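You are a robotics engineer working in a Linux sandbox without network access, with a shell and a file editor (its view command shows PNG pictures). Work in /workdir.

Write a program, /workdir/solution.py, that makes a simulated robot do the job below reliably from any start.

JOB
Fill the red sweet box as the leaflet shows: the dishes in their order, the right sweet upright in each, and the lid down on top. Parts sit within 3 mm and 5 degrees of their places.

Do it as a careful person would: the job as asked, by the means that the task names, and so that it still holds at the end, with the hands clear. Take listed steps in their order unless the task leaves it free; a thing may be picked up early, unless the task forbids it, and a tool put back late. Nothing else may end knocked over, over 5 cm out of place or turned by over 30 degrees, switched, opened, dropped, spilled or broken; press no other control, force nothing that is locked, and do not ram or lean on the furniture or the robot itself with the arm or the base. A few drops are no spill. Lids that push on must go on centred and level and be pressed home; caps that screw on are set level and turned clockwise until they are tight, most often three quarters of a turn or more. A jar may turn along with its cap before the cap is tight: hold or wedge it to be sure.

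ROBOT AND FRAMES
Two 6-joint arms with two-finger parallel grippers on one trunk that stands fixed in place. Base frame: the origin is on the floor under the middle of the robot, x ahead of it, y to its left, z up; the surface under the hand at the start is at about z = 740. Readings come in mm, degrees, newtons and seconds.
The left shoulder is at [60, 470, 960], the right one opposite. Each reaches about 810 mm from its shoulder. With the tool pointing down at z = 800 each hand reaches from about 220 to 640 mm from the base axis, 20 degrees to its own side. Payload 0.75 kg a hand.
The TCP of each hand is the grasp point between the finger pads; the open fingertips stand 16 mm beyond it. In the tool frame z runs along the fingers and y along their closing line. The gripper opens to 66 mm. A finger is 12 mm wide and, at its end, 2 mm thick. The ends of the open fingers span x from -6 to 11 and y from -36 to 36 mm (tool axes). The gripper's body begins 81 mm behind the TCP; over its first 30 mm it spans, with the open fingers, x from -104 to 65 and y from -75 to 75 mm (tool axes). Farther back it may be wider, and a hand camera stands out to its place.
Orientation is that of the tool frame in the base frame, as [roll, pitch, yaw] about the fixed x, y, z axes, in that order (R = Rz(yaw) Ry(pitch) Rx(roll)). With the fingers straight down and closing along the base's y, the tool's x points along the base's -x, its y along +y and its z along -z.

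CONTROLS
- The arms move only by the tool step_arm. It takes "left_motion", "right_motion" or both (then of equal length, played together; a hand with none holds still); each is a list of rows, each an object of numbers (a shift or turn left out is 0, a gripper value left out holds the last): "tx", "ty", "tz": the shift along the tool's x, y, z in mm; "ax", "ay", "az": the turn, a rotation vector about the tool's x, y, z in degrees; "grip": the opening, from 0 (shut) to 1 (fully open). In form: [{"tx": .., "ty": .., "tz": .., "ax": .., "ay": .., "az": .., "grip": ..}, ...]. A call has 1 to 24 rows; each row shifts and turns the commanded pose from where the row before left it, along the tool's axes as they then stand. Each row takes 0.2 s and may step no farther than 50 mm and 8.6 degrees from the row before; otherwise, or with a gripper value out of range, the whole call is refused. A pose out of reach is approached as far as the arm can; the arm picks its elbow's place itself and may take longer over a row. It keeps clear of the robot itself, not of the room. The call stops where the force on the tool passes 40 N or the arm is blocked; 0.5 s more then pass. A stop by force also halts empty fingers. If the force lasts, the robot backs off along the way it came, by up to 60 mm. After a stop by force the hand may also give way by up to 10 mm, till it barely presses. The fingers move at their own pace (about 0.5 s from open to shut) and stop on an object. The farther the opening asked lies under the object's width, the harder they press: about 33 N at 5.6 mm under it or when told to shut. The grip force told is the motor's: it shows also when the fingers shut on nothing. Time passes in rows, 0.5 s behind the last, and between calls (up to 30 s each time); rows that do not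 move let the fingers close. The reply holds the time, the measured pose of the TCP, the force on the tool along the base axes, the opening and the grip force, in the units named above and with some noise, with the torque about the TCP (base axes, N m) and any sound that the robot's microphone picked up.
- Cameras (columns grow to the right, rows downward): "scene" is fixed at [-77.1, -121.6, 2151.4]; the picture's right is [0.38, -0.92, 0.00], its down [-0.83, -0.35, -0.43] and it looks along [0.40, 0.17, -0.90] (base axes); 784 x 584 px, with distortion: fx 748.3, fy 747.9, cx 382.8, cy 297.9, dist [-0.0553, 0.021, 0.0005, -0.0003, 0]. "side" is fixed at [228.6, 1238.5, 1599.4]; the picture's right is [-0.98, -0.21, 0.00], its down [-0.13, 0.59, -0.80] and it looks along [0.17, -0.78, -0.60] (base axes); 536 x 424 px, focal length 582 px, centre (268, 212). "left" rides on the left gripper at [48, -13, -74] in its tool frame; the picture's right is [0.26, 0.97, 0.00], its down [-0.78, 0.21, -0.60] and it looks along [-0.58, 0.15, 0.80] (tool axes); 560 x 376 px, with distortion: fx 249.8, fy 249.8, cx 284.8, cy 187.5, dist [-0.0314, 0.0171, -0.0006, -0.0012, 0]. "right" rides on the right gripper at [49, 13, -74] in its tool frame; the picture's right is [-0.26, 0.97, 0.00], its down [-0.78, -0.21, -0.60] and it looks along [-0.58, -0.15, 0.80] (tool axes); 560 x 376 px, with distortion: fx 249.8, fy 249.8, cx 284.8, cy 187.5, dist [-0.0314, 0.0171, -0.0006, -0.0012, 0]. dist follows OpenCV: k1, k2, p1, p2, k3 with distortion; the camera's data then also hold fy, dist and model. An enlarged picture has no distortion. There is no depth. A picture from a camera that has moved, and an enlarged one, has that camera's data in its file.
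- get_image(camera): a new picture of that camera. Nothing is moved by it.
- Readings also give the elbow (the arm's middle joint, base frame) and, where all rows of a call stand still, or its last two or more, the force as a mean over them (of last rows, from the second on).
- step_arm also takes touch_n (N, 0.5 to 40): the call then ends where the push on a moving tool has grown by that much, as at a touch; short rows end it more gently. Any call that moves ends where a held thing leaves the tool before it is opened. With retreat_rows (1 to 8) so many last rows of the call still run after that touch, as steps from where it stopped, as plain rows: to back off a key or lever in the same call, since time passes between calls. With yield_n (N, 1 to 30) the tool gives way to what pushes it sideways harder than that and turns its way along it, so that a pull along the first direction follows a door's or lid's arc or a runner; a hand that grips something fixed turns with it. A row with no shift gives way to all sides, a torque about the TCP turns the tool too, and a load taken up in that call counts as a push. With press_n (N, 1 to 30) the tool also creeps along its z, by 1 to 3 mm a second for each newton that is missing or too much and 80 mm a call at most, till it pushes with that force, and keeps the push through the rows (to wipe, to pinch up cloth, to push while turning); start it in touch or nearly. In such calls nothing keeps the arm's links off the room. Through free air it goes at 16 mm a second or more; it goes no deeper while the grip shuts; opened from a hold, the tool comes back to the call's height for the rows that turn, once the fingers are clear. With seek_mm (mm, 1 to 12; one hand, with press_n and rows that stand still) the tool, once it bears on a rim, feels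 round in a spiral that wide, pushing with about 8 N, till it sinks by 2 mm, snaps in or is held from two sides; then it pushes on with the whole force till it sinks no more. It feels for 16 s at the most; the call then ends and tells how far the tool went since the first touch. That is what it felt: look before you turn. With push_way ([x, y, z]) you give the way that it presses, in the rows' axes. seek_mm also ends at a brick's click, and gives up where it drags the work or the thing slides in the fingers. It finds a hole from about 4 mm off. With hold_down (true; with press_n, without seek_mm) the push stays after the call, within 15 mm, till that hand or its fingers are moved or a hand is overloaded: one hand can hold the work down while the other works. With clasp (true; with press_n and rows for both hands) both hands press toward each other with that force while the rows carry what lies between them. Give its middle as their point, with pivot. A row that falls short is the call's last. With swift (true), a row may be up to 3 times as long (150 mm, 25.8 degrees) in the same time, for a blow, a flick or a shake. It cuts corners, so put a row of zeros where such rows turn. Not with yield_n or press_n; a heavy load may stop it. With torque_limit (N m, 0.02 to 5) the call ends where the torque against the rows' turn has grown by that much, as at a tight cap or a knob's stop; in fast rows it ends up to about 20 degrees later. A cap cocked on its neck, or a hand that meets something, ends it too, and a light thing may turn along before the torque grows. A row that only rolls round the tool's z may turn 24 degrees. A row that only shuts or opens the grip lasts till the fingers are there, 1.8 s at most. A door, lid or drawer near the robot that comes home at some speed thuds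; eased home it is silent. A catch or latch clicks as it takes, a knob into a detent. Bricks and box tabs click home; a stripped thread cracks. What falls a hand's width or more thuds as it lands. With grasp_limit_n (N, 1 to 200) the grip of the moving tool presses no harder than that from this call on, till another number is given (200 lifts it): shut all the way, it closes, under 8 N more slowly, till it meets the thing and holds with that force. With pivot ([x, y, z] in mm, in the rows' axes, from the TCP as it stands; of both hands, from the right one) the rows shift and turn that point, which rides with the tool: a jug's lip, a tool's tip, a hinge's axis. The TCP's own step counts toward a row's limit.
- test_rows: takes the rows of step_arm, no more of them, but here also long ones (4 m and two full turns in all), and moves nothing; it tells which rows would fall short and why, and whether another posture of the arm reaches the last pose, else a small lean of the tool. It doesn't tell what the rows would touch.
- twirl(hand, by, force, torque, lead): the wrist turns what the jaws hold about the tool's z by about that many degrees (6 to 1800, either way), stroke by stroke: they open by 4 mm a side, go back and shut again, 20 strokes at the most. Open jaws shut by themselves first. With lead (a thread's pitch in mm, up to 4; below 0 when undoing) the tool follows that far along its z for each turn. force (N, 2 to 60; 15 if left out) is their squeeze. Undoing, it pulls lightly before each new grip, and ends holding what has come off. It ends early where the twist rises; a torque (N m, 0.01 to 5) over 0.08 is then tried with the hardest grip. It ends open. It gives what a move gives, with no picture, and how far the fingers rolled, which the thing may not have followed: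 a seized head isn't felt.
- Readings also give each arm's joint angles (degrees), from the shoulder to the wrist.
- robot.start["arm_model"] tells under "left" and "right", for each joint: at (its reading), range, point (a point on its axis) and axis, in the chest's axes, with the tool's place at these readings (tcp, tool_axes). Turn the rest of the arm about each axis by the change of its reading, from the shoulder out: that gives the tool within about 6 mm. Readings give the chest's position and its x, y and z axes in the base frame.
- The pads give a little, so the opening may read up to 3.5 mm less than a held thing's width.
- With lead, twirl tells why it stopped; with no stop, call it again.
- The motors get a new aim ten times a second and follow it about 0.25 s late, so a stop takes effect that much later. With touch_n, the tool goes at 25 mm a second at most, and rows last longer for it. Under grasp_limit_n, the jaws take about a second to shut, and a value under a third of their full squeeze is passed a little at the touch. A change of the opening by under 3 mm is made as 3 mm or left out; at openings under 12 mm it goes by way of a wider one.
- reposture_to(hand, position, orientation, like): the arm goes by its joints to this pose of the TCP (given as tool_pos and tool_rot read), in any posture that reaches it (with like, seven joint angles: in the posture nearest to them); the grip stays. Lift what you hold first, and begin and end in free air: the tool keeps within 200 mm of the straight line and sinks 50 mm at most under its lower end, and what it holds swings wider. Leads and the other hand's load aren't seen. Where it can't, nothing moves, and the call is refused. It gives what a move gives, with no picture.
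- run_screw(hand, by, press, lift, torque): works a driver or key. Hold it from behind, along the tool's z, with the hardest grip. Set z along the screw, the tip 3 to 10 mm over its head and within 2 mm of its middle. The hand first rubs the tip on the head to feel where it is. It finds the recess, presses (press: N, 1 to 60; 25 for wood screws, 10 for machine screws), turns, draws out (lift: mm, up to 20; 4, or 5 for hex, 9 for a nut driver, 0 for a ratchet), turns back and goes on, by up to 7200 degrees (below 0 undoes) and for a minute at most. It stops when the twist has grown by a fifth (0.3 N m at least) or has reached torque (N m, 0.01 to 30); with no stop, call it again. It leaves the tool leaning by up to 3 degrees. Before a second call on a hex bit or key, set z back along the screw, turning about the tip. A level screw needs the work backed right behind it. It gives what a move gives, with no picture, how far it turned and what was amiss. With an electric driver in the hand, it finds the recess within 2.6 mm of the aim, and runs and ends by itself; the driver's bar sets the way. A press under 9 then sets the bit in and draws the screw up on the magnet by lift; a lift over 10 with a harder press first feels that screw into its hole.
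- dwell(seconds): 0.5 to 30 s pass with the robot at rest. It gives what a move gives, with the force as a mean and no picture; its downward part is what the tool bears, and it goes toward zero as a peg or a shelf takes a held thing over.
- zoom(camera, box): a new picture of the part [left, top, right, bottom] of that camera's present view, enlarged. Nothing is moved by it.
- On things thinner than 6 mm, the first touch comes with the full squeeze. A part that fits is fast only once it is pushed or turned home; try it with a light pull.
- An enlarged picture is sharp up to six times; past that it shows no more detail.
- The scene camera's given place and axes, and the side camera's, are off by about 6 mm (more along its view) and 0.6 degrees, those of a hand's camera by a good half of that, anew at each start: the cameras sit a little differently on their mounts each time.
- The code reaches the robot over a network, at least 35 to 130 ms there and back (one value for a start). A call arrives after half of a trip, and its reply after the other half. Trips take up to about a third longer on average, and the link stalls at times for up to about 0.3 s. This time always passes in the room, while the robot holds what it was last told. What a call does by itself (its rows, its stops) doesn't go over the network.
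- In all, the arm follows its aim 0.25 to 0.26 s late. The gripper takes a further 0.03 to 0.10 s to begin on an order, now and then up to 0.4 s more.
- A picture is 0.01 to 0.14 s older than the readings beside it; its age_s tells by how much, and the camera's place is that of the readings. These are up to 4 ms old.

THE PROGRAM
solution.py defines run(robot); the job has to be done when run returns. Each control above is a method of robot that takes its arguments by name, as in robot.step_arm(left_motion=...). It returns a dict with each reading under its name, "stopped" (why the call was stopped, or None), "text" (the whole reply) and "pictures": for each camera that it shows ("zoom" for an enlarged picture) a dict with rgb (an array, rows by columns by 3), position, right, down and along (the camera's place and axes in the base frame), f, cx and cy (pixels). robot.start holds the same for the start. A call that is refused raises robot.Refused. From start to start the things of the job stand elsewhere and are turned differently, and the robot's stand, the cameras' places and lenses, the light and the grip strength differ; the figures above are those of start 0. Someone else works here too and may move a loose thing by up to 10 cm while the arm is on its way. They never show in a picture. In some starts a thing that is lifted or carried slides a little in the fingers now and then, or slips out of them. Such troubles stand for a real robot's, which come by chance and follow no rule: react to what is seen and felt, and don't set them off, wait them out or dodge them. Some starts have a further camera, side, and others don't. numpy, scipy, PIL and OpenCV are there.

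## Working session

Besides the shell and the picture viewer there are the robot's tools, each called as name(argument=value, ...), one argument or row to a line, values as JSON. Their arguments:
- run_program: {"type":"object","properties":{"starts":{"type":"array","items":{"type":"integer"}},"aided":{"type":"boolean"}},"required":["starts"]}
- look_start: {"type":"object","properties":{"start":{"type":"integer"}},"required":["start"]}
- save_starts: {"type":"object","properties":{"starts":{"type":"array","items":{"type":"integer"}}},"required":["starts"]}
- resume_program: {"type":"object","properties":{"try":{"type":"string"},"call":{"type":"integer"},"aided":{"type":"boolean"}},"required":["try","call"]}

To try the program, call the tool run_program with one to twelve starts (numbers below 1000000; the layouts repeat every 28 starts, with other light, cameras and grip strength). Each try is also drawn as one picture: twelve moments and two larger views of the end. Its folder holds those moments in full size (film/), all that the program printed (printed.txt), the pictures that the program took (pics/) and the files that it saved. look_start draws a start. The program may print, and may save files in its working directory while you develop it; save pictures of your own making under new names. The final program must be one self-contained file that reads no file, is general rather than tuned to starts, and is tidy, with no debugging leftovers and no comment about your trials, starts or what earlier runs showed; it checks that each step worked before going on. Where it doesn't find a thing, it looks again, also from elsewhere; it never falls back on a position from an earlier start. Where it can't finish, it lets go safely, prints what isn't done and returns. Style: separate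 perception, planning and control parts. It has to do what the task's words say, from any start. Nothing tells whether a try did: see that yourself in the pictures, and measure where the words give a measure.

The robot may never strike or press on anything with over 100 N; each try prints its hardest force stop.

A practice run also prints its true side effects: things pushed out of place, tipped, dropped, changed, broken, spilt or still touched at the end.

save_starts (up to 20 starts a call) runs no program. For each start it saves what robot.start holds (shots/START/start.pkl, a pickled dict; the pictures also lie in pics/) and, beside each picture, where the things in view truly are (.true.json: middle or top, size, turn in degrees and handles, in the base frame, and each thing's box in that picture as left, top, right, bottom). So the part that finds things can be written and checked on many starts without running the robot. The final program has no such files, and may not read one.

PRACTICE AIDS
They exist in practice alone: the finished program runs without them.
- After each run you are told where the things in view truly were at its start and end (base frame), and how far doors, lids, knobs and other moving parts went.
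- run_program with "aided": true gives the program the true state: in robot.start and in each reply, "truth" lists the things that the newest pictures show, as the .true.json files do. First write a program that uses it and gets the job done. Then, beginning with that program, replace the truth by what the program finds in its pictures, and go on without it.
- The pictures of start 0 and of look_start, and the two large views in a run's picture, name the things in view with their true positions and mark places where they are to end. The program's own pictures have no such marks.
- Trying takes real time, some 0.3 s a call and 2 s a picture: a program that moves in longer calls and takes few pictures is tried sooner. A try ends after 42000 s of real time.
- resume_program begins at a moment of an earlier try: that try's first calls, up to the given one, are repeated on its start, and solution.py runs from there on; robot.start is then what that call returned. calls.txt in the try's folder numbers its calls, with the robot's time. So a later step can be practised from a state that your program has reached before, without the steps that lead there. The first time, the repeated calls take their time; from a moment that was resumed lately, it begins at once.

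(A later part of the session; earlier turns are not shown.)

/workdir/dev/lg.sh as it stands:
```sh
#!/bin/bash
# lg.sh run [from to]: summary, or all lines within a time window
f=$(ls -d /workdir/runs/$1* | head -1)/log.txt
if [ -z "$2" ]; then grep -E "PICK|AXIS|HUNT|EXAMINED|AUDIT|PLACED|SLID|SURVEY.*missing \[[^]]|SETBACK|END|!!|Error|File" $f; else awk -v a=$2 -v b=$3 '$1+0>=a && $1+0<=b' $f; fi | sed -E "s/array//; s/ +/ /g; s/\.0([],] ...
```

View /workdir/dev/m1.png

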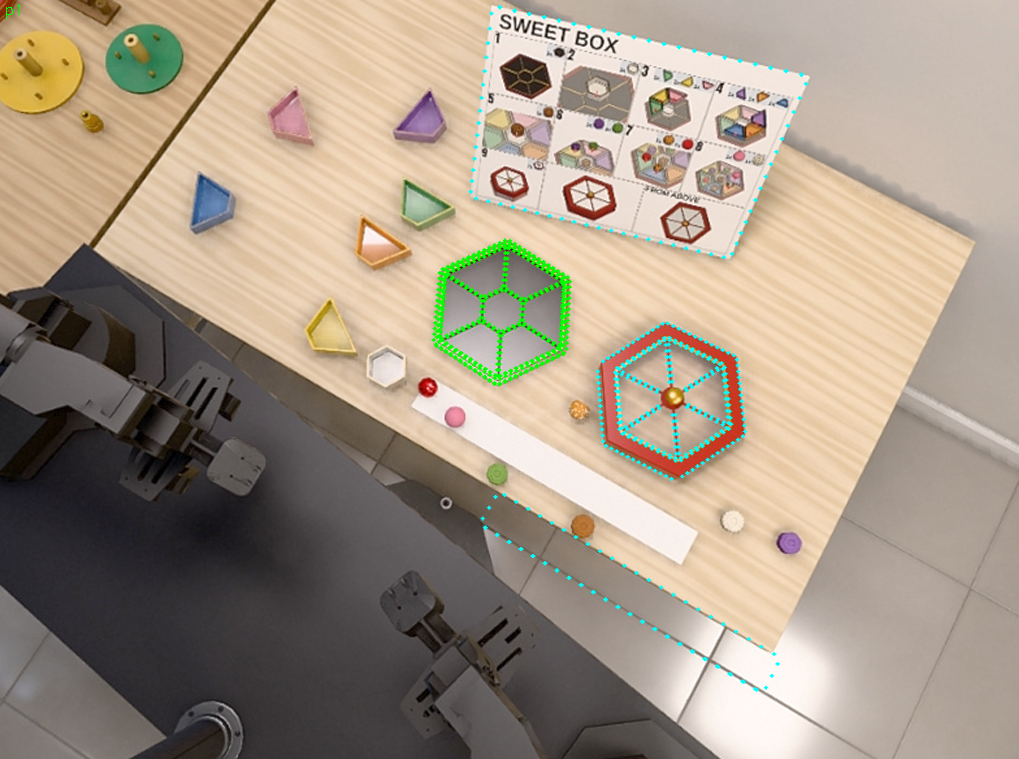

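```bash
cd /workdir && cat src/d_vision.py; grep -n "WORK_AREA\|TABLE_ROUND\|^class \|^def \|^[A-Z_]* = " src/b_parts.py | cut -c1-150
```

```text
# ======================================================================================
# Perception: fitting shapes to the edges in one picture
# ======================================================================================

EDGE_DIRECTIONS = 12
CLEAR_STEP = 0.11  # the relative change of colour over a slack that counts as half an edge


def hidden(eye, points, faces):
    """Which points lie behind one of the triangles, seen from the eye."""
    if not len(faces) or not len(points):
        return np.zeros(len(points), bool)
    a, b, c = (faces - eye).transpose(1, 0, 2)
    rays = points - eye
    volume = np.einsum("ij,ij->i", a, np.cross(b, c))
    u, v, w = (rays @ (np.cross(p, q) * np.sign(volume)[:, None]).T
               for p, q in ((a, b), (b, c), (c, a)))
    behind = (u + v + w) * (1 - 0.6 / norm(rays, axis=1))[:, None] > np.abs(volume)
    return ((u >= 0) & (v >= 0) & (w >= 0) & behind).any(1)


class View:
    """A picture without distortion. Points are given in its camera's frame."""

    def __init__(self, picture):
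        self.rgb, self.f = picture["rgb"], picture["f"]
        self.centre = np.array([picture["cx"], picture["cy"]])
        self.size = np.array(self.rgb.shape[1::-1])
        self.lens = np.array([[self.f, 0, self.centre[0]], [0, self.f, self.centre[1]], [0, 0, 1]])
        if picture.get("dist") is not None:
            real = self.lens.copy()
            real[1, 1] = picture["fy"]
            self.rgb = cv2.remap(
                self.rgb, *cv2.initUndistortRectifyMap(real, np.array(picture["dist"]), None,
                                                       self.lens, self.size, cv2.CV_32FC1),
                cv2.INTER_CUBIC, borderMode=cv2.BORDER_REPLICATE)
        axes = np.c_[picture["right"], picture["down"], picture["along"]]
        self.told_pose = pose(picture["position"], Rotation.from_matrix(axes).as_matrix())
        self.smooth = cv2.GaussianBlur(self.rgb.astype(np.float32), (0, 0), 0.6) + 25
        self.log = np.log(self.smooth)

    def pixels(self, points):
        return points[..., :2] / np.maximum(points[..., 2:], 1) * self.f + self.centre

    def shows(self, points, margin=4):
        pixels = self.pixels(points)
        return (points[..., 2] > 20) & ((pixels > margin) & (pixels < self.size - 1 - margin)).all(-1)

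    def values_at(self, image, points):
        columns, rows = np.clip(self.pixels(points).round(), 0, self.size - 1).astype(int).T
        return image[rows, columns]

    def directions(self, edges):
        """The class of each edge piece's normal in the picture."""
        run = np.diff(self.pixels(edges.ends), axis=1)[:, 0]
        share = np.arctan2(run[:, 1], run[:, 0]) / np.pi + 0.5
        return np.round(share * EDGE_DIRECTIONS).astype(int) % EDGE_DIRECTIONS

    def edge_distance(self):
        """For each class of direction, how far each pixel is from such an edge."""
        smooth = cv2.GaussianBlur(self.log, (0, 0), 0.7)
        gx, gy = cv2.Sobel(smooth, -1, 1, 0), cv2.Sobel(smooth, -1, 0, 1)
        xx, yy, xy = (gx * gx).sum(2), (gy * gy).sum(2), (gx * gy).sum(2)
        angle, strength = 0.5 * np.arctan2(2 * xy, xx - yy), np.sqrt(xx + yy) * 250
        edges = cv2.Canny((strength * np.cos(angle)).astype(np.int16),
                          (strength * np.sin(angle)).astype(np.int16), 60, 130, L2gradient=True) > 0
        step = np.pi / EDGE_DIRECTIONS
        blank = [~edges | (np.abs(wrap(angle - k * step, np.pi)) > 1.1 * step)
                 for k in range(EDGE_DIRECTIONS)]
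        return np.stack([cv2.distanceTransform(b.astype(np.uint8), cv2.DIST_L2, 3).clip(0, 99)
                         for b in blank])

    def steps_across(self, edges, reach, slack):
        """Looks so many slacks (of so many pixels) across each piece: gives its normal, and the
        offsets and weights of the clearest steps in colour."""
        a, b = self.pixels(edges.ends).transpose(1, 0, 2)
        normal = unit(b - a)[:, ::-1] * (-1, 1)
        across, along = np.arange(-reach - 1, reach + 1.01, 0.5), np.linspace(0.08, 0.92, 9)
        grid = (a[:, None, None] + along[:, None, None] * (b - a)[:, None, None]
                + across[:, None] * normal[:, None, None] * slack)
        colours = cv2.remap(self.smooth, grid.astype(np.float32).reshape(len(a), -1, 2), None,
                            cv2.INTER_LINEAR, borderMode=cv2.BORDER_REPLICATE)
        profile = colours.reshape(*grid.shape[:3], 3).mean(1)
        steps = profile[:, 2:] - profile[:, :-2]
        slope, contrast = norm(steps, axis=2), norm(steps / profile[:, 1:-1], axis=2)[:, 1:-1]
        before, here, after = slope[:, :-2], slope[:, 1:-1], slope[:, 2:]
        offsets = across[2:-2] + np.clip(0.25 * (before - after) / np.minimum(before - 2 * here + after, -1e-9), -1, 1)
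        weights = ((here > before) & (here >= after)) / (1 + (CLEAR_STEP / (contrast + 1e-6)) ** 2)
        weights *= 1 - np.maximum(-np.sign(steps[:, 1:-1, 0]) * edges.signs[:, None], 0)
        best = np.arange(len(a))[:, None], np.argsort(-weights, axis=1)[:, :2 + int(reach / 2)]
        return normal, offsets[best], weights[best]

    def colours_within(self, points):
        mask = np.zeros(self.rgb.shape[:2], np.uint8)
        cv2.fillConvexPoly(mask, cv2.convexHull(self.pixels(points).round().astype(np.int32)), 1)
        return self.log[mask > 0]


def visible_edges(view, shape, place, blockers=()):
    """The shape's edge pieces that the picture should show, with the shape at this place in
    the camera's frame and these triangles in the way."""
    edges = shape.edges(inverse(place)[:3, 3])
    points = apply(place, edges.middles)
    keep = view.shows(points)
    for faces in (apply(place, shape.faces), *blockers):
        keep[keep] = ~hidden(np.zeros(3), points[keep], faces)
    return edges[keep]


def pixel_spread(view, edges, place, spread):
    """How many pixels the edges may be off, if the place is unsure by these twists (columns)."""
    points = edges.middles[::max(1, len(edges) // 20)]
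    there = view.pixels(apply(place, points))
    moved = [view.pixels(apply(twisted(place, twist), points)) - there for twist in spread.T]
    return np.sqrt(np.square(moved).sum((0, 2)).mean())


def search_place(view, edges, place, spread, patch=None, seed=0, crowd=700, rounds=9):
    """The place, within some multiples of the spread, where the edges match best. A patch gives
    points on the thing's surface, and a map of the picture that tells where they may lie."""
    random = np.random.default_rng(seed)
    edges = edges[::1 + len(edges) // 160]
    classes = view.directions(edges.moved(place))
    arms = np.float32(np.vstack([edges.middles, patch[0]] if patch else [edges.middles]) @ place[:3, :3].T)
    trials = np.r_[np.zeros((1, spread.shape[1])), random.normal(size=(4 * crowd, spread.shape[1]))]
    on_edge, within = np.s_[:, :len(edges)], np.s_[:, len(edges):]
    for _ in range(rounds):
        twists = trials @ spread.T
        pixels = view.pixels(arms @ np.float32(turn(twists[:, 3:]).transpose(0, 2, 1))
                             + np.float32(place[:3, 3] + twists[:, None, :3]))
        slack = np.clip(np.sqrt(pixels[:200].var(0).sum(1).mean()) / 4, 1.2, 10)
        columns, rows = np.clip(pixels + 0.5, 0, view.size - 1).astype(int).transpose(2, 0, 1)
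        distances = view.edge_distance[classes, rows[on_edge], columns[on_edge]]
        scores = np.exp(-0.5 * (distances / slack) ** 2).mean(1) - 0.002 * (trials ** 2).sum(1)
        if patch:
            scores += patch[1][rows[within], columns[within]].mean(1)
        elite = trials[np.argsort(-scores)[:40]]
        parent, one, other = random.integers(0, len(elite), (3, crowd))
        steps = (elite[one] - elite[other]) * random.uniform(0.1, 0.7, (crowd, 1))
        trials = np.r_[elite, elite[parent // random.integers(1, 4, crowd)] + steps]
    return twisted(place, spread @ trials[0])


def match_steps(slopes, offsets, weights, states, widths):
    """Draws each state to where its pieces lie on steps; gives the states, and for each
    piece its miss and how well it matches."""
    squares = np.einsum("ni,nj->nij", slopes, slopes).reshape(len(slopes), -1)
    size = slopes.shape[1]
    for width in (*widths, None):
        misses = offsets - (states @ slopes.T).astype(np.float32)[..., None]
        matches = weights / (1 + (misses / (width or widths[-1])) ** 2) ** 2
        best = matches.argmax(2)[..., None]
        misses, matches = (np.take_along_axis(values, best, 2)[..., 0] for values in (misses, matches))
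        if width:
            pull = matches * 2 / width ** 2
            states = states + np.linalg.solve((pull @ squares).reshape(-1, size, size) + np.eye(size),
                                              ((pull * misses) @ slopes - states)[..., None])[..., 0]
    return states, misses, matches


class Fit:
    """A shape's place refined on the picture's edges, from many starts within the spread.
    Its score is the share of the pieces that lie on an edge; slopes and misses are the weighted
    equations for a further twist; rivals are the twists to places that match nearly as well."""

    STARTS = np.random.default_rng(0).normal(size=(150, 6)) * np.linspace(0, 1.3, 150)[:, None]

    def __init__(self, view, edges, place, spread, roughness=Shape.roughness):
        self.view, self.edges, self.place = view, edges, place
        self.slack = max(1.0, roughness * view.f / np.median(apply(place, edges.middles)[:, 2]))
        doubt = pixel_spread(view, edges, place, spread) / self.slack
        if doubt > 9:
            self.place = place = search_place(view, edges, place, spread)
            spread, doubt = square_root(np.linalg.inv(np.linalg.inv(spread @ spread.T + 1e-4 * np.eye(6)) + np.eye(6) / 4)), 5
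        slopes, offsets, weights = self.look(3 + 1.7 * doubt)
        states, _, matches = match_steps(slopes @ spread, offsets, weights, self.STARTS, (3, 2.2, 1.7, 1.5, 1.5))
        merits = matches.mean(1) - 0.006 * (states ** 2).sum(1)
        state, odds = states[merits.argmax()], np.exp((merits - merits.max()) / 0.02)
        self.rivals = spread @ (states - state).T * np.sqrt(odds / odds.sum())
        self.place = twisted(place, spread @ state)
        slopes, offsets, weights = self.look(3.5)
        (state,), (misses,), (matches,) = match_steps(
            slopes @ spread, offsets + (slopes @ spread @ state)[:, None], weights, state[None], (1.5,) * 3)
        self.place = twisted(place, spread @ state)
        trust = np.sqrt(2 * matches)
        self.slopes, self.misses, self.score = slopes * trust[:, None], misses * trust, matches.mean()

    def look(self, reach):
        """The steps across the pieces, and how far a twist moves the pieces, in slacks."""
        edges = self.edges.moved(self.place)
        normal, offsets, weights = self.view.steps_across(edges, reach, self.slack)
        points = edges.middles
        pull = np.c_[normal, -(normal * points[:, :2]).sum(1) / points[:, 2]] * self.view.f / points[:, 2:]
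        slopes = np.c_[pull, np.radians(np.cross(points - self.place[:3, 3], pull))]
        return slopes / self.slack, np.float32(offsets), np.float32(weights)


def sweep_table(view, camera, shape, yaws, step, area):
    """Tries the shape all over an area (x0, x1, y0, y1) of the table. Gives the places that
    match better than their surroundings, the best first."""
    x0, x1, y0, y1 = area
    grid = int((y1 - y0) / step) + 1, int((x1 - x0) / step) + 1
    to_camera = inverse(camera)
    scale = view.f / (camera[2, 3] - TABLE_Z)
    near = np.exp(-0.5 * (view.edge_distance / max(1.0, 0.7 * step * scale)) ** 2)
    near = [n - 0.7 * cv2.blur(n, (int(30 * scale),) * 2) for n in near]
    strides = view.lens @ to_camera[:3, [1, 0]] * step
    scores = np.zeros((len(yaws), *grid[::-1]), np.float32)
    for score, yaw in zip(scores, yaws):
        typical = to_camera @ shape.standing((x0 + x1) / 2, (y0 + y1) / 2, yaw)
        edges = shape.edges(inverse(typical)[:3, 3])
        keep = np.flatnonzero(~hidden(inverse(typical)[:3, 3], edges.middles, shape.faces))
        keep = keep[np.linspace(0, len(keep) - 1, min(len(keep), 48)).astype(int)]
        classes = view.directions(edges.moved(typical))
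        corners = apply(to_camera @ shape.standing(x0, y0, yaw), edges.middles) @ view.lens.T
        for i in keep:
            score += cv2.warpPerspective(near[classes[i]], np.c_[strides, corners[i]], grid,
                                         flags=cv2.INTER_NEAREST | cv2.WARP_INVERSE_MAP) / len(keep)
    best = scores.max(0)
    window = np.ones((int(min(shape.radius, 60) / step) | 1,) * 2, np.uint8)
    peaks = np.argwhere((best == cv2.dilate(best, window)) & (best > 0.2))
    return [shape.standing(x0 + i * step, y0 + j * step, yaws[scores[:, i, j].argmax()])
            for i, j in sorted(peaks, key=lambda peak: -best[tuple(peak)])]
7:TABLE_Z = 740.0
8:FANS = ("green", "yellow", "pink", "purple", "orange", "blue")  # clockwise from above
9:DISHES = ("white",) + FANS
10:DISH_OF = {"mooncake": "white", "taro": "yellow", "tea": "pink", "sesame": "blue",
12:SWEETS = tuple(DISH_OF)
13:STEPS = DISHES + SWEETS + ("lid",)
14:BALLS = ("sesame", "foil", "peach")
16:SLOT_RADIUS = 62.4
17:BOX_FLOOR = 5.0
18:BOX_FLANGE = 8.8
19:DISH_FLOOR = 3.7
20:DISH_WALL = 3.2
21:BOARD_TOP = 6.0
22:KNOB_RADIUS = 12.0
23:KNOB_MIDDLE = 49.0
24:PINCH = np.array([3.2, 0.0, 14.0])  # where the fingers meet first, in the tool frame
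27:MARKS = {"o": (0, 0.0), "=": (1, 0.0), "+": (1, 0.75), "-": (1, -0.75), "~": (1, -0.35)}
30:class Outline:
49:def hexagon(apothem):
53:def circle(radius):
57:def rectangle(x0, x1, y0, y1):
61:class Edges:
84:class Shape:
172:class Box(Shape):
190:class Dish(Shape):
199:class Lid(Shape):
214:class Sheet(Shape):
224:class Sweet(Shape):
256:class Cake(Sweet):
268:class Ball(Sweet):
277:class Fingers(Shape):
294:FAN_DISH = Dish(Outline((90, 210, 270, 330), (29.1, 28.95, 29.1, 28.95)), 360.0)
295:SHAPES = {
311:TABLE_ROUND_BOARD = rectangle(-70, 630, -400, 800)
312:WORK_AREA = (170.0, 890.0, -660.0, 800.0)
315:def slot_pose(slot):
321:def resting_sweet(sweet, position, board):
```

```bash
cd /workdir && for s in 31 33; do echo == $s; dev/lg.sh 014_start$s | grep -v "HUNT.*False" | cut -c1-140 | head -62; done
```

```text
== 31
 84.9 c56 SLIDE box left [-57.3 40.2 0. ] [574.5 109.6 740. ] 34.3
 102.5 c69 SLID [520.2 149.1 739.9] 33.9
 102.5 c69 PICK white left tilt 0 cost 0.5 to box at [377.6 192.2 740. ] lean 0 TRUE [379, 190, 753] 0
 112.8 c78 SETBACK INJECTED DROP
 118.7 c99 PICK white left tilt 0 cost 0.5 to box at [383.7 189.3 740. ] lean 0 TRUE [386, 188, 753] 0
 149.5 c121 PLACED white [-0.5, -0.3, -0.4, 0.5, 0.1], TRUE r=1.4 a=-19.0 foot=[745, 771] tilt=0 yaw=0
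 153.8 c124 PICK green left tilt 33 cost 3.7 to box at [718.3 347.9 740. ] lean 0 TRUE [720, 347, 753] 0
 181.4 c136 SETBACK INJECTED DROP
 215.0 c166 EXAMINED green [512.9 213.9 752.6] 8 49 TRUE [513, 211, 766] 8 49.0
 215.0 c166 PICK green left tilt 0 cost 0.5 to box at [512.9 213.9 752.6] lean 8 TRUE [513, 211, 766] 8
 236.6 c188 PLACED green [-0.8, 0.2, 0.1, 0.4, -0.3], TRUE r=62.4 a=1.2 foot=[745, 771] tilt=0 yaw=0
 240.2 c191 PICK yellow left tilt 12 cost 1.4 to box at [428.2 286.6 740. ] lean 0 TRUE [430, 285, 753] 0
 270.6 c212 PLACED yellow [ 0.4, -0.5, -0.4, 0.5, -0.1], TRUE r=61.3 a=-0.1 foot=[745, 771] tilt=0 yaw=0
 274.8 c215 SLIDE box left [-31.5 45.1 0. ] [520.1 148.7 739.9] 33.9
 295.4 c226 SLID [487.6 191.8 739.9] 33.6
 295.4 c226 PICK pink left tilt 0 cost 0.9 to box at [511.2 472.1 740. ] lean 0 TRUE [513, 470, 753] 0
 308.2 c235 SETBACK INJECTED DROP
 352.6 c269 EXAMINED pink [548.5 203.9 760.5] 7 -86 TRUE [564, 327, 779] 0 -89.0
 352.6 c269 PICK pink left tilt 0 cost 1.2 to box at [548.5 203.9 760.5] lean 7 TRUE [564, 327, 779] 0
 357.2 c271 SETBACK pink has moved
 378.6 c282 HUNT p158 pink [552.4, 204.3, 771. ], 4, -87 TRUE [564, 327, 779] 0 -89.0
 388.9 c289 EXAMINED pink [549.9 206.3 767.6] 10 -86 TRUE [564, 327, 779] 0 -89.0
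 388.9 c289 PICK pink left tilt 0 cost 1.0 to box at [549.9 206.3 767.6] lean 10 TRUE [564, 327, 779] 0
 393.6 c291 SETBACK pink has moved
 414.9 c303 EXAMINED pink [546.7 199.2 769.6] 14 -87 TRUE [564, 327, 779] 0 -89.0
 414.9 c303 PICK pink left tilt -12 cost 1.5 to box at [546.7 199.2 769.6] lean 14 TRUE [564, 327, 779] 0
 421.3 c305 SETBACK pink has moved
 442.6 c316 HUNT p180 pink [552.6, 203.9, 764.8], 9, -86 TRUE [564, 327, 779] 0 -89.0
 453.1 c322 HUNT p184 pink [542.1, 192.9, 774.9], 11, -88 TRUE [564, 327, 779] 0 -89.0
 459.6 c326 EXAMINED pink [546.6 192.3 773.7] 5 -87 TRUE [564, 327, 779] 0 -89.0
 459.6 c326 PICK pink left tilt 0 cost 1.1 to box at [546.6 192.3 773.7] lean 5 TRUE [564, 327, 779] 0
 466.5 c328 SETBACK pink has moved
 487.6 c339 HUNT p195 pink [552.1, 205.8, 768.4], 12, -86 TRUE [564, 327, 779] 0 -89.0
 498.1 c345 HUNT p199 pink [542. , 193. , 774.7], 11, -88 TRUE [564, 327, 779] 0 -89.0
 503.5 c349 EXAMINED pink [547.6 192.2 774.1] 9 -87 TRUE [564, 327, 779] 0 -89.0
 503.5 c349 PICK pink left tilt 0 cost 1.0 to box at [547.6 192.2 774.1] lean 9 TRUE [564, 327, 779] 0
 510.2 c351 SETBACK pink has moved
 519.6 c356 HUNT p206 pink [549. , 189.2, 787.6], 11, -87 TRUE [564, 327, 779] 0 -89.0
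 525.6 c359 HUNT p208 pink [541.8, 199.2, 770. ], 10, -87 TRUE [564, 327, 779] 0 -89.0
 536.9 c365 HUNT p212 pink [548.8, 207.1, 769.3], 14, -85 TRUE [564, 327, 779] 0 -89.0
 542.4 c368 HUNT p214 pink [541.8, 193.3, 774.7], 11, -88 TRUE [564, 327, 779] 0 -89.0
 549.0 c372 EXAMINED pink [547.6 192.8 774.1] 9 -87 TRUE [564, 327, 779] 0 -89.0
 549.0 c372 PICK pink left tilt 0 cost 1.0 to box at [547.6 192.8 774.1] lean 9 TRUE [564, 327, 779] 0
 555.5 c374 SETBACK pink has moved
 577.3 c385 HUNT p225 pink [551.9, 203.7, 766.9], 8, -86 TRUE [564, 327, 779] 0 -89.0
 588.1 c391 HUNT p229 pink [542. , 193.5, 774.7], 11, -88 TRUE [564, 327, 779] 0 -89.0
 593.5 c395 EXAMINED pink [547.2 192.9 777.3] 6 -87 TRUE [564, 327, 779] 0 -89.0
 593.5 c395 PICK pink left tilt 0 cost 1.1 to box at [547.2 192.9 777.3] lean 6 TRUE [564, 327, 779] 0
 600.3 c397 SETBACK pink has moved
 621.9 c408 HUNT p240 pink [552. , 205. , 769.5], 10, -86 TRUE [564, 327, 779] 0 -89.0
 632.5 c415 EXAMINED pink [548.9 209. 769.4] 13 -85 TRUE [564, 327, 779] 0 -89.0
 632.5 c415 PICK pink left tilt 0 cost 1.1 to box at [548.9 209. 769.4] lean 13 TRUE [564, 327, 779] 0
 637.4 c418 SETBACK pink is not where it was
 674.9 c446 EXAMINED pink [546.5 197.1 773.6] 9 -86 TRUE [564, 327, 779] 0 -89.0
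 674.9 c446 PICK pink left tilt 0 cost 1.0 to box at [546.5 197.1 773.6] lean 9 TRUE [564, 327, 779] 0
 681.5 c448 SETBACK pink has moved
 691.0 c453 HUNT p275 pink [548.9, 189.4, 788.1], 12, -87 TRUE [564, 327, 779] 0 -89.0
 697.1 c456 HUNT p277 pink [541.9, 199. , 769.2], 10, -87 TRUE [564, 327, 779] 0 -89.0
 708.2 c462 HUNT p281 pink [549.1, 206.1, 768.2], 12, -86 TRUE [564, 327, 779] 0 -89.0
 714.1 c465 HUNT p283 pink [541.9, 193.1, 774.7], 11, -88 TRUE [564, 327, 779] 0 -89.0
 720.9 c469 EXAMINED pink [546.4 193.8 773.9] 6 -87 TRUE [564, 327, 779] 0 -89.0
 720.9 c469 PICK pink left tilt 0 cost 1.1 to box at [546.4 193.8 773.9] lean 6 TRUE [564, 327, 779] 0
== 33
 80.0 c55 PICK white left tilt 0 cost 0.5 to box at [312.6 273.6 740. ] lean 0 TRUE [319, 270, 753] 0
 91.8 c64 SETBACK INJECTED DROP
 97.3 c85 PICK white left tilt 0 cost 0.4 to box at [328.6 266.8 740. ] lean 0 TRUE [333, 263, 753] 0
 125.4 c105 PLACED white [-0.2, 0.3, -0.3, 0.2, -0.1], TRUE r=0.0 a=-30.0 foot=[745, 771] tilt=0 yaw=0
 129.1 c108 PICK green left tilt 0 cost 0.5 to box at [578. 501. 740.] lean 0 TRUE [582, 498, 753] 0
 152.9 c128 PLACED green [ 0.2, -0.4, 0.1, 1. , 0.2], TRUE r=61.7 a=-0.6 foot=[745, 771] tilt=0 yaw=0
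 156.4 c131 PICK yellow left tilt 0 cost 0.7 to box at [344.3 388.3 740. ] lean 0 TRUE [348, 385, 753] 0
 169.7 c140 SETBACK INJECTED DROP
 206.3 c170 EXAMINED yellow [451.9 340.9 752.9] 29 -52 TRUE [450, 340, 765] 31 -56.0
 206.3 c170 PICK yellow left tilt 12 cost 1.5 to box at [451.9 340.9 752.9] lean 29 TRUE [450, 340, 765] 31
 231.4 c190 PLACED yellow [ 0.1, -0.2, 0.4, 0.5, 0.4], TRUE r=61.4 a=-0.0 foot=[745, 771] tilt=0 yaw=0
 235.9 c193 PICK pink left tilt 0 cost 1.0 to box at [414.3 534.6 739.9] lean 0 TRUE [418, 531, 753] 0
 250.4 c203 SETBACK INJECTED DROP
 256.9 c224 SURVEY p135 missing [pink]
 275.6 c226 HUNT p136 pink [532. , 449.7, 755.6], 16, -90 TRUE [532, 457, 767] 36 -90.0
 280.9 c229 HUNT p138 pink [522.4, 459.9, 751. ], 36, -90 TRUE [532, 457, 767] 36 -90.0
 289.2 c236 EXAMINED pink [522. 459.9 754.7] 36 -90 TRUE [532, 457, 767] 36 -90.0
 289.2 c236 PICK pink left tilt -12 cost 4.9 to box at [522. 459.9 754.7] lean 36 TRUE [532, 457, 767] 36
 314.4 c256 PLACED pink [ 0.4, -0.4, -0.4, 0.2, 0.2], TRUE r=61.0 a=-0.6 foot=[745, 771] tilt=0 yaw=0
 318.3 c276 PICK purple left tilt 0 cost 0.6 to box at [463.3 699. 740. ] lean 0 TRUE [466, 695, 753] 0
 338.1 c286 SETBACK INJECTED DROP
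 345.2 c307 PICK purple left tilt 0 cost 0.7 to box at [559.3 529.2 740. ] lean 0 TRUE [562, 526, 753] 0
 383.4 c328 PLACED purple [-0.5, -0.5, -0.5, 0.5, 0.4], TRUE r=61.7 a=-0.6 foot=[745, 771] tilt=0 yaw=0
 387.4 c331 PICK orange left tilt 0 cost 0.4 to box at [473.2 412.1 740.1] lean 1 TRUE [476, 408, 753] 0
 401.1 c340 SETBACK INJECTED DROP
 431.2 c366 HUNT p225 orange [432. , 213.2, 761.8], 8, 101 TRUE [496, 349, 766] 32 -132.0
 442.3 c373 EXAMINED orange [441.2 216.7 769.8] 21 103 TRUE [496, 349, 766] 32 -132.0
 442.3 c373 PICK orange left tilt 12 cost 0.7 to box at [441.2 216.7 769.8] lean 21 TRUE [496, 349, 766] 32
 447.7 c376 SETBACK orange is not where it was
 481.3 c403 HUNT p255 orange [434.4, 219.1, 772.2], 12, 100 TRUE [496, 349, 766] 32 -132.0
 491.9 c410 EXAMINED orange [426.7 212.8 764.1] 5 101 TRUE [496, 349, 766] 32 -132.0
 491.9 c410 PICK orange left tilt 0 cost 0.4 to box at [426.7 212.8 764.1] lean 5 TRUE [496, 349, 766] 32
 503.8 c419 SETBACK the fingers shut to 0.0 mm on orange
 514.4 c425 HUNT p265 orange [438.1, 204.5, 778. ], 3, 101 TRUE [497, 351, 765] 31 -131.0
 520.4 c428 HUNT p267 orange [431.3, 214.7, 765.2], 8, 101 TRUE [497, 351, 765] 31 -131.0
 531.2 c435 EXAMINED orange [430.5 217.9 763.4] 5 101 TRUE [497, 351, 765] 31 -131.0
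 531.2 c435 PICK orange left tilt 0 cost 0.7 to box at [430.5 217.9 763.4] lean 5 TRUE [497, 351, 765] 31
 541.5 c442 SETBACK the fingers shut to 0.0 mm on orange
 551.9 c448 HUNT p277 orange [438.4, 204.5, 776.8], 3, 101 TRUE [497, 351, 765] 31 -131.0
 558.0 c451 HUNT p279 orange [431.5, 215.1, 763.1], 7, 101 TRUE [497, 351, 765] 31 -131.0
 569.2 c458 EXAMINED orange [440.5 215.1 766.9] 19 103 TRUE [497, 351, 765] 31 -131.0
 569.2 c458 PICK orange left tilt 12 cost 1.3 to box at [440.5 215.1 766.9] lean 19 TRUE [497, 351, 765] 31
 574.7 c460 SETBACK orange has moved
 595.8 c472 EXAMINED orange [431.2 215. 754.6] 7 101 TRUE [497, 351, 765] 31 -131.0
 595.8 c472 PICK orange left tilt 0 cost 1.6 to box at [431.2 215. 754.6] lean 7 TRUE [497, 351, 765] 31
 629.0 c500 PLACED orange [5. , 4.4, 0.8, 2.7, 0.3], TRUE r=135.1 a=21.1 foot=[725, 806] tilt=31 yaw=8
 647.8 c512 EXAMINED green [462.4 265.4 753.2] 5 42 TRUE [452, 205, 774] 25 102.0
 647.8 c512 PICK green left tilt 0 cost 0.5 to box at [462.4 265.4 753.2] lean 5 TRUE [452, 205, 774] 25
 655.6 c516 SETBACK green has moved
 660.5 c520 PICK green left tilt 0 cost 0.5 to box at [461.5 273.4 748.3] lean 5 TRUE [452, 205, 774] 25
 671.5 c527 SETBACK the fingers shut to 0.0 mm on green
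 699.7 c543 EXAMINED green [454.8 276.2 758.1] 6 42 TRUE [452, 205, 774] 25 102.0
 699.7 c543 PICK green left tilt 24 cost 1.8 to box at [454.8 276.2 758.1] lean 6 TRUE [452, 205, 774] 25
 705.1 c546 SETBACK green is not where it was
 734.9 c574 EXAMINED green [450.8 211. 753.3] 18 101 TRUE [452, 205, 774] 25 102.0
 734.9 c574 PICK green left tilt 0 cost 1.3 to box at [450.8 211. 753.3] lean 18 TRUE [452, 205, 774] 25
 761.0 c596 PLACED green [ 0. , 0.3, -0. , 0.7, 0.6], TRUE r=62.4 a=0.1 foot=[745, 771] tilt=0 yaw=1
 761.0 c596 PICK orange left tilt 12 cost 2.3 to box at [479. 154.9 730.8] lean 5 TRUE [499, 352, 765] 30
 776.0 c608 SETBACK box is not where it was
 779.9 c610 !! stopped in row 11 left hand: the held thing left the tool; the commanded pose is now the measured one
 779.9 c610 SETBACK the left arm stopped in row 11 left hand: the held thing left the tool; the commanded pose is now the measured one
 781.9 c627 SURVEY p380 missing [white, green, yellow, pink, purple]
```

```bash
cd /workdir && sed -n 84,332p src/b_parts.py
```

```text
class Shape:
    """Faces that hide things, edge pieces that show in pictures, prisms that are in the way."""

    symmetry = 360.0  # the turn that leaves it the same; 0 for round things
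    waist = 0.0       # height of its origin over its base
    lean = 0.0        # how it stands on the table
    piece = 9.0       # length of its edge pieces
    roughness = 0.45  # how far its true edges stray from them

    def __init__(self):
        self.faces = np.zeros((0, 3, 3))
        self.pieces = np.zeros((0, 4, 3))  # the two ends, the normals of the two faces
        self.marks = np.zeros((0, 2))      # whether it always shows, its sign
        self.prisms = []                   # outline, top, thickness of the wall

    @property
    def outline(self):
        return self.prisms[0][0]

    @property
    def top(self):
        return self.prisms[0][1]

    def radius(self):
        return norm(self.outline.corners(), axis=1).max()

    def rim(self):
        """Points round its base."""
        corners = self.outline.corners(z=-self.waist)
        shares = np.arange(0, 1, min(1, 20 / self.radius))[:, None, None]
        return (corners * shares + np.roll(corners, 1, 0) * (1 - shares)).reshape(-1, 3)

    def surface(self):
        """Points strewn evenly over its faces."""
        random = np.random.default_rng(0)
        areas = norm(np.cross(*np.diff(self.faces, axis=1).swapaxes(0, 1)), axis=1)
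        faces = random.choice(self.faces, 300, p=areas / areas.sum())
        return np.einsum("nk,nkj->nj", random.dirichlet((1, 1, 1), len(faces)), faces)

    def add_edge(self, a, b, normals, mark):
        points = np.linspace(a, b, 1 + max(1, round(norm(b - a) / self.piece)))
        self.pieces = np.r_[self.pieces, [(*ends, *normals) for ends in itertools.pairwise(points)]]
        self.marks = np.r_[self.marks, [MARKS[mark]] * (len(points) - 1)]

    def add_bands(self, rings, marks, closed=True, capped=True, corners=False):
        """Joins rings of points by faces; each ring has a mark, or a dot if it never shows."""
        rings = np.array(rings, float)
        count = rings.shape[1]
        sides = range(count if closed else count - 1)
        normals = np.zeros((len(rings) + 1, count, 3))
        normals[0], normals[-1] = -UP, UP if capped else -UP
        faces = []
        for j, i in itertools.product(range(len(rings) - 1), sides):
            (a, b), (d, c) = rings[j:j + 2, [i, (i + 1) % count]]
            normals[j + 1, i] = unit(np.cross(c - a, d - b))
            faces += [(a, b, c), (a, c, d)]
        if capped:
            faces += [rings[j, [0, i, i + 1]] for j in (0, -1) for i in range(1, count - 1)]
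        self.faces = np.r_[self.faces, faces]
        for (j, mark), i in itertools.product(enumerate(marks), sides):
            if mark != ".":
                self.add_edge(*rings[j, [i, (i + 1) % count]], normals[j:j + 2, i], mark)
        for i in sides if corners else ():
            self.add_edge(*rings[-2:, i], normals[-2, [i - 1, i]], "o")

    def edges(self, eye):
        """The edge pieces that face the eye."""
        one, other = np.einsum("nkj,nj->kn", self.pieces[:, 2:], eye - self.pieces[:, 0]) > 0
        return Edges(self.pieces[:, :2], self.marks[:, 1])[(one != other) | (one & (self.marks[:, 0] > 0))]

    def distance(self, points):
        """Distance of points from the shape, below zero inside it."""
        result = np.inf
        for outline, top, wall in self.prisms:
            side = outline.distance(points)
            up = np.maximum(points[..., 2] - top, -self.waist - points[..., 2])
            side = np.maximum(side, -side - wall)
            outside = np.hypot(np.maximum(side, 0), np.maximum(up, 0))
            result = np.minimum(result, outside + np.minimum(np.maximum(side, up), 0))
        return result

    def standing(self, x, y, yaw=0.0):
        return pose((x, y, TABLE_Z + self.waist), about(2, yaw) @ about(1, -self.lean))


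class Box(Shape):
    symmetry = 60.0

    def __init__(self):
        super().__init__()
        profile = ((101, 0), (101.2, BOX_FLANGE), (96.3, BOX_FLANGE), (96.3, 15), (95.2, 16),
                   (93, 16), (92.1, 15), (92.3, 4.5))
        self.add_bands([hexagon(a).corners(z=z) for a, z in profile], "o=.=o+++")
        hub, rim = hexagon(31).corners(), hexagon(93).corners()
        rib = ((1.6, 4.5), (1.6, 8.45), (0, 11), (-1.6, 8.45), (-1.6, 4.5))
        for i in range(6):
            for ends in (np.array([hub[i - 1], hub[i]]), np.array([hub[i], rim[i]])):
                across = unit(np.cross(ends[1] - ends[0], UP))
                self.add_bands([ends + across * w + UP * z for w, z in rib], ".-o+.", False, False)
        self.prisms = [(hexagon(96.5), 16, 4.2), (hexagon(101), BOX_FLANGE, 8),
                       (hexagon(101), BOX_FLOOR, np.inf)]


class Dish(Shape):
    def __init__(self, outline, symmetry):
        super().__init__()
        self.symmetry = symmetry
        profile = ((1.5, 0), (0.2, 1.5), (0, 25.2), (DISH_WALL, 25.2), (3.0, 5.6), (4.85, 3.4))
        self.add_bands([outline.corners(inset, z) for inset, z in profile], "..~+==")
        self.prisms = [(outline, 25.6, DISH_WALL), (outline, DISH_FLOOR, np.inf)]


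class Lid(Shape):
    symmetry = 60.0

    def __init__(self):
        super().__init__()
        profile = ((101, 0), (101, 35.6), (99, 37.9), (81.3, 37.9), (78, 37.9), (78, 35.9))
        self.add_bands([hexagon(a).corners(z=z) for a, z in profile], "ooo==.", capped=False)
        spoke = ((1.85, 35.9), (1.85, 37.4), (-1.85, 37.4), (-1.85, 35.9))
        for angle in range(0, 360, 60):
            ends, across = np.outer((20, 86), heading(angle)), heading(angle - 90)
            self.add_bands([ends + across * w + UP * z for w, z in spoke], "oooo", False, False)
        self.add_bands([circle(r).corners(z=z) for r, z in ((16, 36), (KNOB_RADIUS, 60))], "..")
        self.prisms = [(hexagon(101), 37.9, np.inf), (circle(KNOB_RADIUS), KNOB_MIDDLE + KNOB_RADIUS, np.inf)]


class Sheet(Shape):
    piece = 20.0

    def __init__(self, outline, top, lean=0.0):
        super().__init__()
        self.lean = lean
        self.add_bands([outline.corners(z=z) for z in (0, top)], "o=")
        self.prisms = [(outline, top, np.inf)]


class Sweet(Shape):
    """A round sweet; its origin lies at the height where it is gripped."""

    symmetry = 0.0
    roughness = 0.7
    OUTLINE_PIECES = 24

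    def __init__(self, profile, waist):
        super().__init__()
        self.waist, self.foot = waist, profile[0][0]
        self.width = 2 * max(r for r, _ in profile)
        self.skin = np.array([heading(a) * r + UP * (z - waist)
                              for r, z in profile for a in range(0, 360, 10)])
        self.add_bands([circle(r).corners(1.2, z - waist) for r, z in profile], "." * len(profile))
        self.prisms = [(circle(self.width / 2), profile[-1][1] - waist, np.inf)]

    def lying(self, position, rotation):
        return pose((*position[:2], TABLE_Z - (self.skin @ rotation[2]).min()), rotation)

    def edges(self, eye):
        along = unit(-eye)
        right = unit(np.cross(along, (0.31, 0.95, 0.0)))
        rays = self.skin - eye
        flat = rays @ np.c_[right, np.cross(along, right)] / (rays @ along)[:, None]
        hull = cv2.convexHull((flat * norm(eye)).astype(np.float32), returnPoints=False)[:, 0]
        hull = np.r_[hull, hull[0]]
        run = np.r_[0, np.cumsum(norm(np.diff(flat[hull], axis=0), axis=1))]
        marks = np.linspace(0, run[-1], self.OUTLINE_PIECES + 1)
        points = np.array([np.interp(marks, run, c) for c in self.skin[hull].T]).T
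        return Edges.joined([Edges(np.stack([points[:-1], points[1:]], 1)), super().edges(eye)])


class Cake(Sweet):
    """A drum with two rings moulded into its top."""

    def __init__(self, radius, height):
        profile = ((radius - 0.3, 0), (radius, height - 2.2), (0.72 * radius, height - 0.8))
        super().__init__(profile, height / 2)
        for share, count in ((0.71, 10), (0.31, 6)):
            ring = [heading(a) * share * radius + UP * self.top for a in np.linspace(0, 360, count + 1)]
            for a, b in itertools.pairwise(ring):
                self.add_edge(a, b, (UP, UP), "=")


class Ball(Sweet):
    """A dome, whose own colour covers one share of it below a border and another above."""

    def __init__(self, profile, waist, border, shares):
        super().__init__(profile, waist)
        heights = self.skin[:, 2] + waist - border
        self.zones = list(zip((self.skin[heights < 0.1], self.skin[heights > -0.1]), shares))


class Fingers(Shape):
    """The two fingers in the tool frame, drawn fatter by a margin."""

    SECTIONS = ((-27, 30, 3, 24, -66), (-27, 30, 3, 24, -50),
                (-13, 14.8, 2.45, 13.5, -16), (-1.8, 8.3, -0.4, 1.4, 16))
    HULL = ((-27, 30, 3, 39, -50), SECTIONS[-1])

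    def __init__(self, opening, margin=0.0):
        super().__init__()
        for side in (-1, 1):
            rings = []
            for x0, x1, y0, y1, z in self.SECTIONS + margin * np.array([-1, 1, -1, 1, 1]):
                y0, y1 = side * (opening / 2 + y0), side * (opening / 2 + y1)
                rings.append([(x0, y0, z), (x1, y0, z), (x1, y1, z), (x0, y1, z)][::side])
            self.add_bands(rings, "...o", corners=True)


FAN_DISH = Dish(Outline((90, 210, 270, 330), (29.1, 28.95, 29.1, 28.95)), 360.0)
SHAPES = {
    "box": Box(),
    "lid": Lid(),
    "board": Sheet(rectangle(-27.5, 27.5, -230, 230), BOARD_TOP),
    "leaflet": Sheet(rectangle(3, 300, -210, 210), 1.0, lean=58.0),
    "white": Dish(hexagon(28.95), 60.0),
    **{colour: FAN_DISH for colour in FANS},
    "mooncake": Cake(16.6, 19),
    "taro": Cake(15.6, 18),
    "tea": Cake(15.7, 18),
    "almond": Cake(15.7, 17),
    "sesame": Ball([(np.sqrt(225 - (z - 11.3) ** 2), z) for z in (0, 3, 6, 9, 13, 17, 20, 23, 25, 26)],
                   11.3, 6.0, (0.97, 0.72)),
    "foil": Ball(((13.2, 0), (14.6, 1.8), (14.5, 11.8), (10, 17.5), (2, 20)), 9.0, 1.8, (0.6, 0.6)),
    "peach": Ball(((12, 0), (16, 9.4), (14.6, 15.6), (9.4, 21.8), (1.5, 28)), 10.5, 9.4, (0.05, 0.95)),
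}
TABLE_ROUND_BOARD = rectangle(-70, 630, -400, 800)
WORK_AREA = (170.0, 890.0, -660.0, 800.0)


def slot_pose(slot):
    """Where a fan dish sits in the box; the slots count clockwise."""
    angle = 90 - 60 * slot
    return pose(heading(angle) * SLOT_RADIUS + UP * BOX_FLOOR, about(2, angle - 90))


def resting_sweet(sweet, position, board):
    """How a sweet rests there: on the table, on the board or leaning on the board's edge."""
    sides = SHAPES["board"].outline.sides(apply(inverse(board), position))
    beyond = sides.max()
    if beyond < 1.5 or beyond > sweet.foot + 0.5:
        return shifted(sweet.standing(*position[:2]), UP * BOARD_TOP * (beyond < 1.5))
    outward = board[:3, :3] @ SHAPES["board"].outline.normals[sides.argmax()]
    tilt = 0.0
    for _ in range(5):
        tilt = np.arctan2(BOARD_TOP, beyond - sweet.waist * np.sin(tilt) + sweet.foot * np.cos(tilt))
    height = TABLE_Z + sweet.foot * np.sin(tilt) + sweet.waist * np.cos(tilt)
    return pose((*position[:2], height), turn(np.degrees(tilt) * np.cross(UP, outward)))
```

```bash
cd /workdir && for s in 35 42; do echo == $s; dev/lg.sh 014_start$s | grep -v "HUNT.*False" | cut -c1-140 | awk '/PICK orange/ {f=1} f' | head -$([ $s = 35 ] && echo 8 || echo 40); done
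```

```text
== 35
 376.2 c285 PICK orange left tilt 12 cost 1.5 to box at [464.4 327.6 739.9] lean 0 TRUE [469, 330, 753] 0
 382.4 c290 SETBACK orange is not where it was
 387.8 c310 SLIDE box left [-41. 112.8 0. ] [563. 134.5 740. ] 34.8
 424.7 c321 SLID [519. 242.3 740.1] 33.9
 424.7 c321 PICK orange left tilt 12 cost 0.6 to box at [376.9 315.9 740. ] lean 0 TRUE [381, 317, 753] 0
 438.1 c331 SETBACK INJECTED DROP
 443.8 c352 SURVEY p187 missing [orange]
 490.2 c364 SETBACK orange is not where it was
== 42
 378.2 c319 PICK orange left tilt 0 cost 0.6 to box at [394. 297.5 740. ] lean 0 TRUE [397, 295, 753] 0
 403.7 c340 PLACED orange [-0.6, 0.8, 0. , 0.2, 0.1], TRUE r=62.9 a=0.4 foot=[745, 771] tilt=0 yaw=0
 407.4 c343 PICK blue left tilt 12 cost 0.9 to box at [259.4 559.9 740. ] lean 0 TRUE [264, 557, 753] 0
 422.8 c354 SETBACK INJECTED DROP
 428.8 c375 PICK blue left tilt 0 cost 0.6 to box at [416.8 435. 740. ] lean 0 TRUE [421, 432, 753] 0
 466.1 c396 PLACED blue [ 0.2, 0. , -0.1, 0.7, -0.2], TRUE r=62.4 a=0.0 foot=[745, 771] tilt=0 yaw=0
 483.4 c408 AXIS mooncake rest 38.1 up 40.6 toppled 31.1 best 0 -> 0 TRUE 0
 483.4 c408 PICK mooncake left tilt 20 cost 5.6 to box at [ 322.1 -135. 755.5] lean 0 TRUE [324, -137, 755] 0
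 507.8 c418 SETBACK INJECTED DROP
 548.6 c455 AXIS mooncake rest -7.0 up -4.1 toppled 10.6 best 104 -> 101 TRUE 0
 548.6 c455 SETBACK there is no way to move mooncake
 572.5 c467 AXIS mooncake rest 9.9 up -5.7 toppled 15.7 best 85 -> 85 TRUE 0
 572.5 c467 SETBACK there is no way to move mooncake
 595.8 c479 AXIS mooncake rest 13.7 up -4.6 toppled 16.0 best 85 -> 86 TRUE 0
 595.8 c479 SETBACK there is no way to move mooncake
 619.4 c491 AXIS mooncake rest 15.1 up -4.8 toppled 15.2 best 85 -> 86 TRUE 0
 619.4 c491 SETBACK there is no way to move mooncake
 643.0 c503 AXIS mooncake rest 15.3 up -6.4 toppled 15.3 best 86 -> 86 TRUE 0
 643.0 c503 SETBACK there is no way to move mooncake
 666.1 c515 AXIS mooncake rest 15.4 up -3.4 toppled 16.4 best 85 -> 86 TRUE 0
 666.1 c515 SETBACK there is no way to move mooncake
 689.4 c527 AXIS mooncake rest 14.8 up -6.6 toppled 14.8 best 86 -> 87 TRUE 0
 689.4 c527 SETBACK there is no way to move mooncake
 713.0 c539 AXIS mooncake rest 10.6 up -5.1 toppled 14.9 best 85 -> 86 TRUE 0
 713.0 c539 SETBACK there is no way to move mooncake
 736.7 c551 AXIS mooncake rest 16.1 up -4.7 toppled 16.9 best 85 -> 85 TRUE 0
 736.7 c551 SETBACK there is no way to move mooncake
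 760.5 c563 AXIS mooncake rest 12.6 up -5.2 toppled 15.4 best 85 -> 86 TRUE 0
 760.5 c563 SETBACK there is no way to move mooncake
 784.3 c575 AXIS mooncake rest 17.1 up -2.6 toppled 17.1 best 86 -> 86 TRUE 0
 784.3 c575 SETBACK there is no way to move mooncake
 808.0 c587 AXIS mooncake rest 17.7 up -1.4 toppled 17.7 best 86 -> 86 TRUE 0
 808.0 c587 SETBACK there is no way to move mooncake
 831.0 c599 AXIS mooncake rest 18.0 up -2.5 toppled 18.0 best 86 -> 87 TRUE 0
 831.0 c599 SETBACK there is no way to move mooncake
 837.5 c601 END real 1148 cpu 220
```

```bash
cd /workdir && dev/lg.sh 014_start42 483 549 | cut -c1-150 | head -40; dev/lg.sh 014_start35 | grep -E "HUNT" | sed -n '/orange/p' | head -4
```

```text
 483.4 c407 p220 r box65 lid48 orange80 board76 mooncake67 almond47 peach75
 483.4 c408 p221 r mooncake71
 483.4 c408 AXIS mooncake rest 38.1 up 40.6 toppled 31.1 best 0 -> 0 TRUE 0
 483.4 c408 PICK mooncake left tilt 20 cost 5.6 to box at [ 322.1 -135. 755.5] lean 0 TRUE [324, -137, 755] 0
 496.6 c411 p222 l box81 board83 mooncake67 peach75 tea66 foil77
 498.6 c412 line z 49.3 miss [ 2. 0.6 -1.3 0.3 -0.1 0.2] F [-0.8, 1.7, 0.1]
 498.6 c413 p223 l board87 mooncake68 peach78 tea79
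 500.2 c414 line z 30.2 miss [ 0.8 -0.5 -0.3 0. -0.2 -0. ] F [-1.3, 3.8, 1.2]
 502.6 c415 grip 0 {grasp_limit_n: 3.0} -> 28.0 9.0
 504.4 c416 line z 75.7 miss [-1.3 0.8 -6. 0.6 0.3 -0.3] F [-0.6, 0.7, -1.8]
 504.4 c417 p224 l mooncake56 almond54 peach76 tea67
 504.4 c417 held mooncake vs plan [-1.2 0.1 -0.7 0.1 0.1 0. ] open 28.6
 507.8 c418 SETBACK INJECTED DROP
 508.9 c419 grip 0 {} -> 0.0 25.2
 510.7 c420 line z 133.3 miss [-0.2 -0.5 1.5 -0.3 -0.1 0. ] F [0.6, -0.1, -1.2]
 516.8 c440 SURVEY p242 missing []
 527.4 c442 p243 l box71 lid71 orange74 purple83 blue85 pink71 green74 yellow67 white70 board68 mooncake28 tea72 foil73
 527.4 c442 HUNT p243 mooncake False TRUE [458, 38, 750] 0 173.0
 527.4 c443 p244 l box77 mooncake36
 533.4 c445 p245 l box67 lid83 orange73 purple80 pink73 white76 mooncake26
 533.4 c445 HUNT p245 mooncake False TRUE [458, 38, 750] 0 173.0
 533.4 c446 p246 l box77 orange81 mooncake34
 539.2 c448 p247 l box66 lid88 orange62 blue67 board78 mooncake32 tea64 peach63 almond50
 539.2 c448 HUNT p247 mooncake False TRUE [458, 38, 750] 0 173.0
 539.2 c449 p248 l box81 orange89 mooncake30
 543.5 c451 p249 l box63 lid87 orange56 purple69 board68 mooncake28 tea65 taro71 sesame86
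 543.5 c451 HUNT p249 mooncake False TRUE [458, 38, 750] 0 173.0
 543.5 c452 p250 l box84 orange80 mooncake32
 548.6 c454 p251 l box70 lid61 orange68 blue72 purple77 green73 yellow66 white73 leaflet85 mooncake28
 548.6 c454 HUNT p251 mooncake False TRUE [458, 38, 750] 0 173.0
 548.6 c455 p252 l box71 mooncake39
 548.6 c455 AXIS mooncake rest -7.0 up -4.1 toppled 10.6 best 104 -> 101 TRUE 0
 548.6 c455 SETBACK there is no way to move mooncake
 464.5 c354 HUNT p188 orange False TRUE [388, 259, 769] 90 -76.0
 470.1 c356 HUNT p189 orange False TRUE [388, 259, 769] 90 -76.0
 475.7 c358 HUNT p190 orange False TRUE [388, 259, 769] 90 -76.0
 480.0 c360 HUNT p191 orange False TRUE [388, 259, 769] 90 -76.0
```

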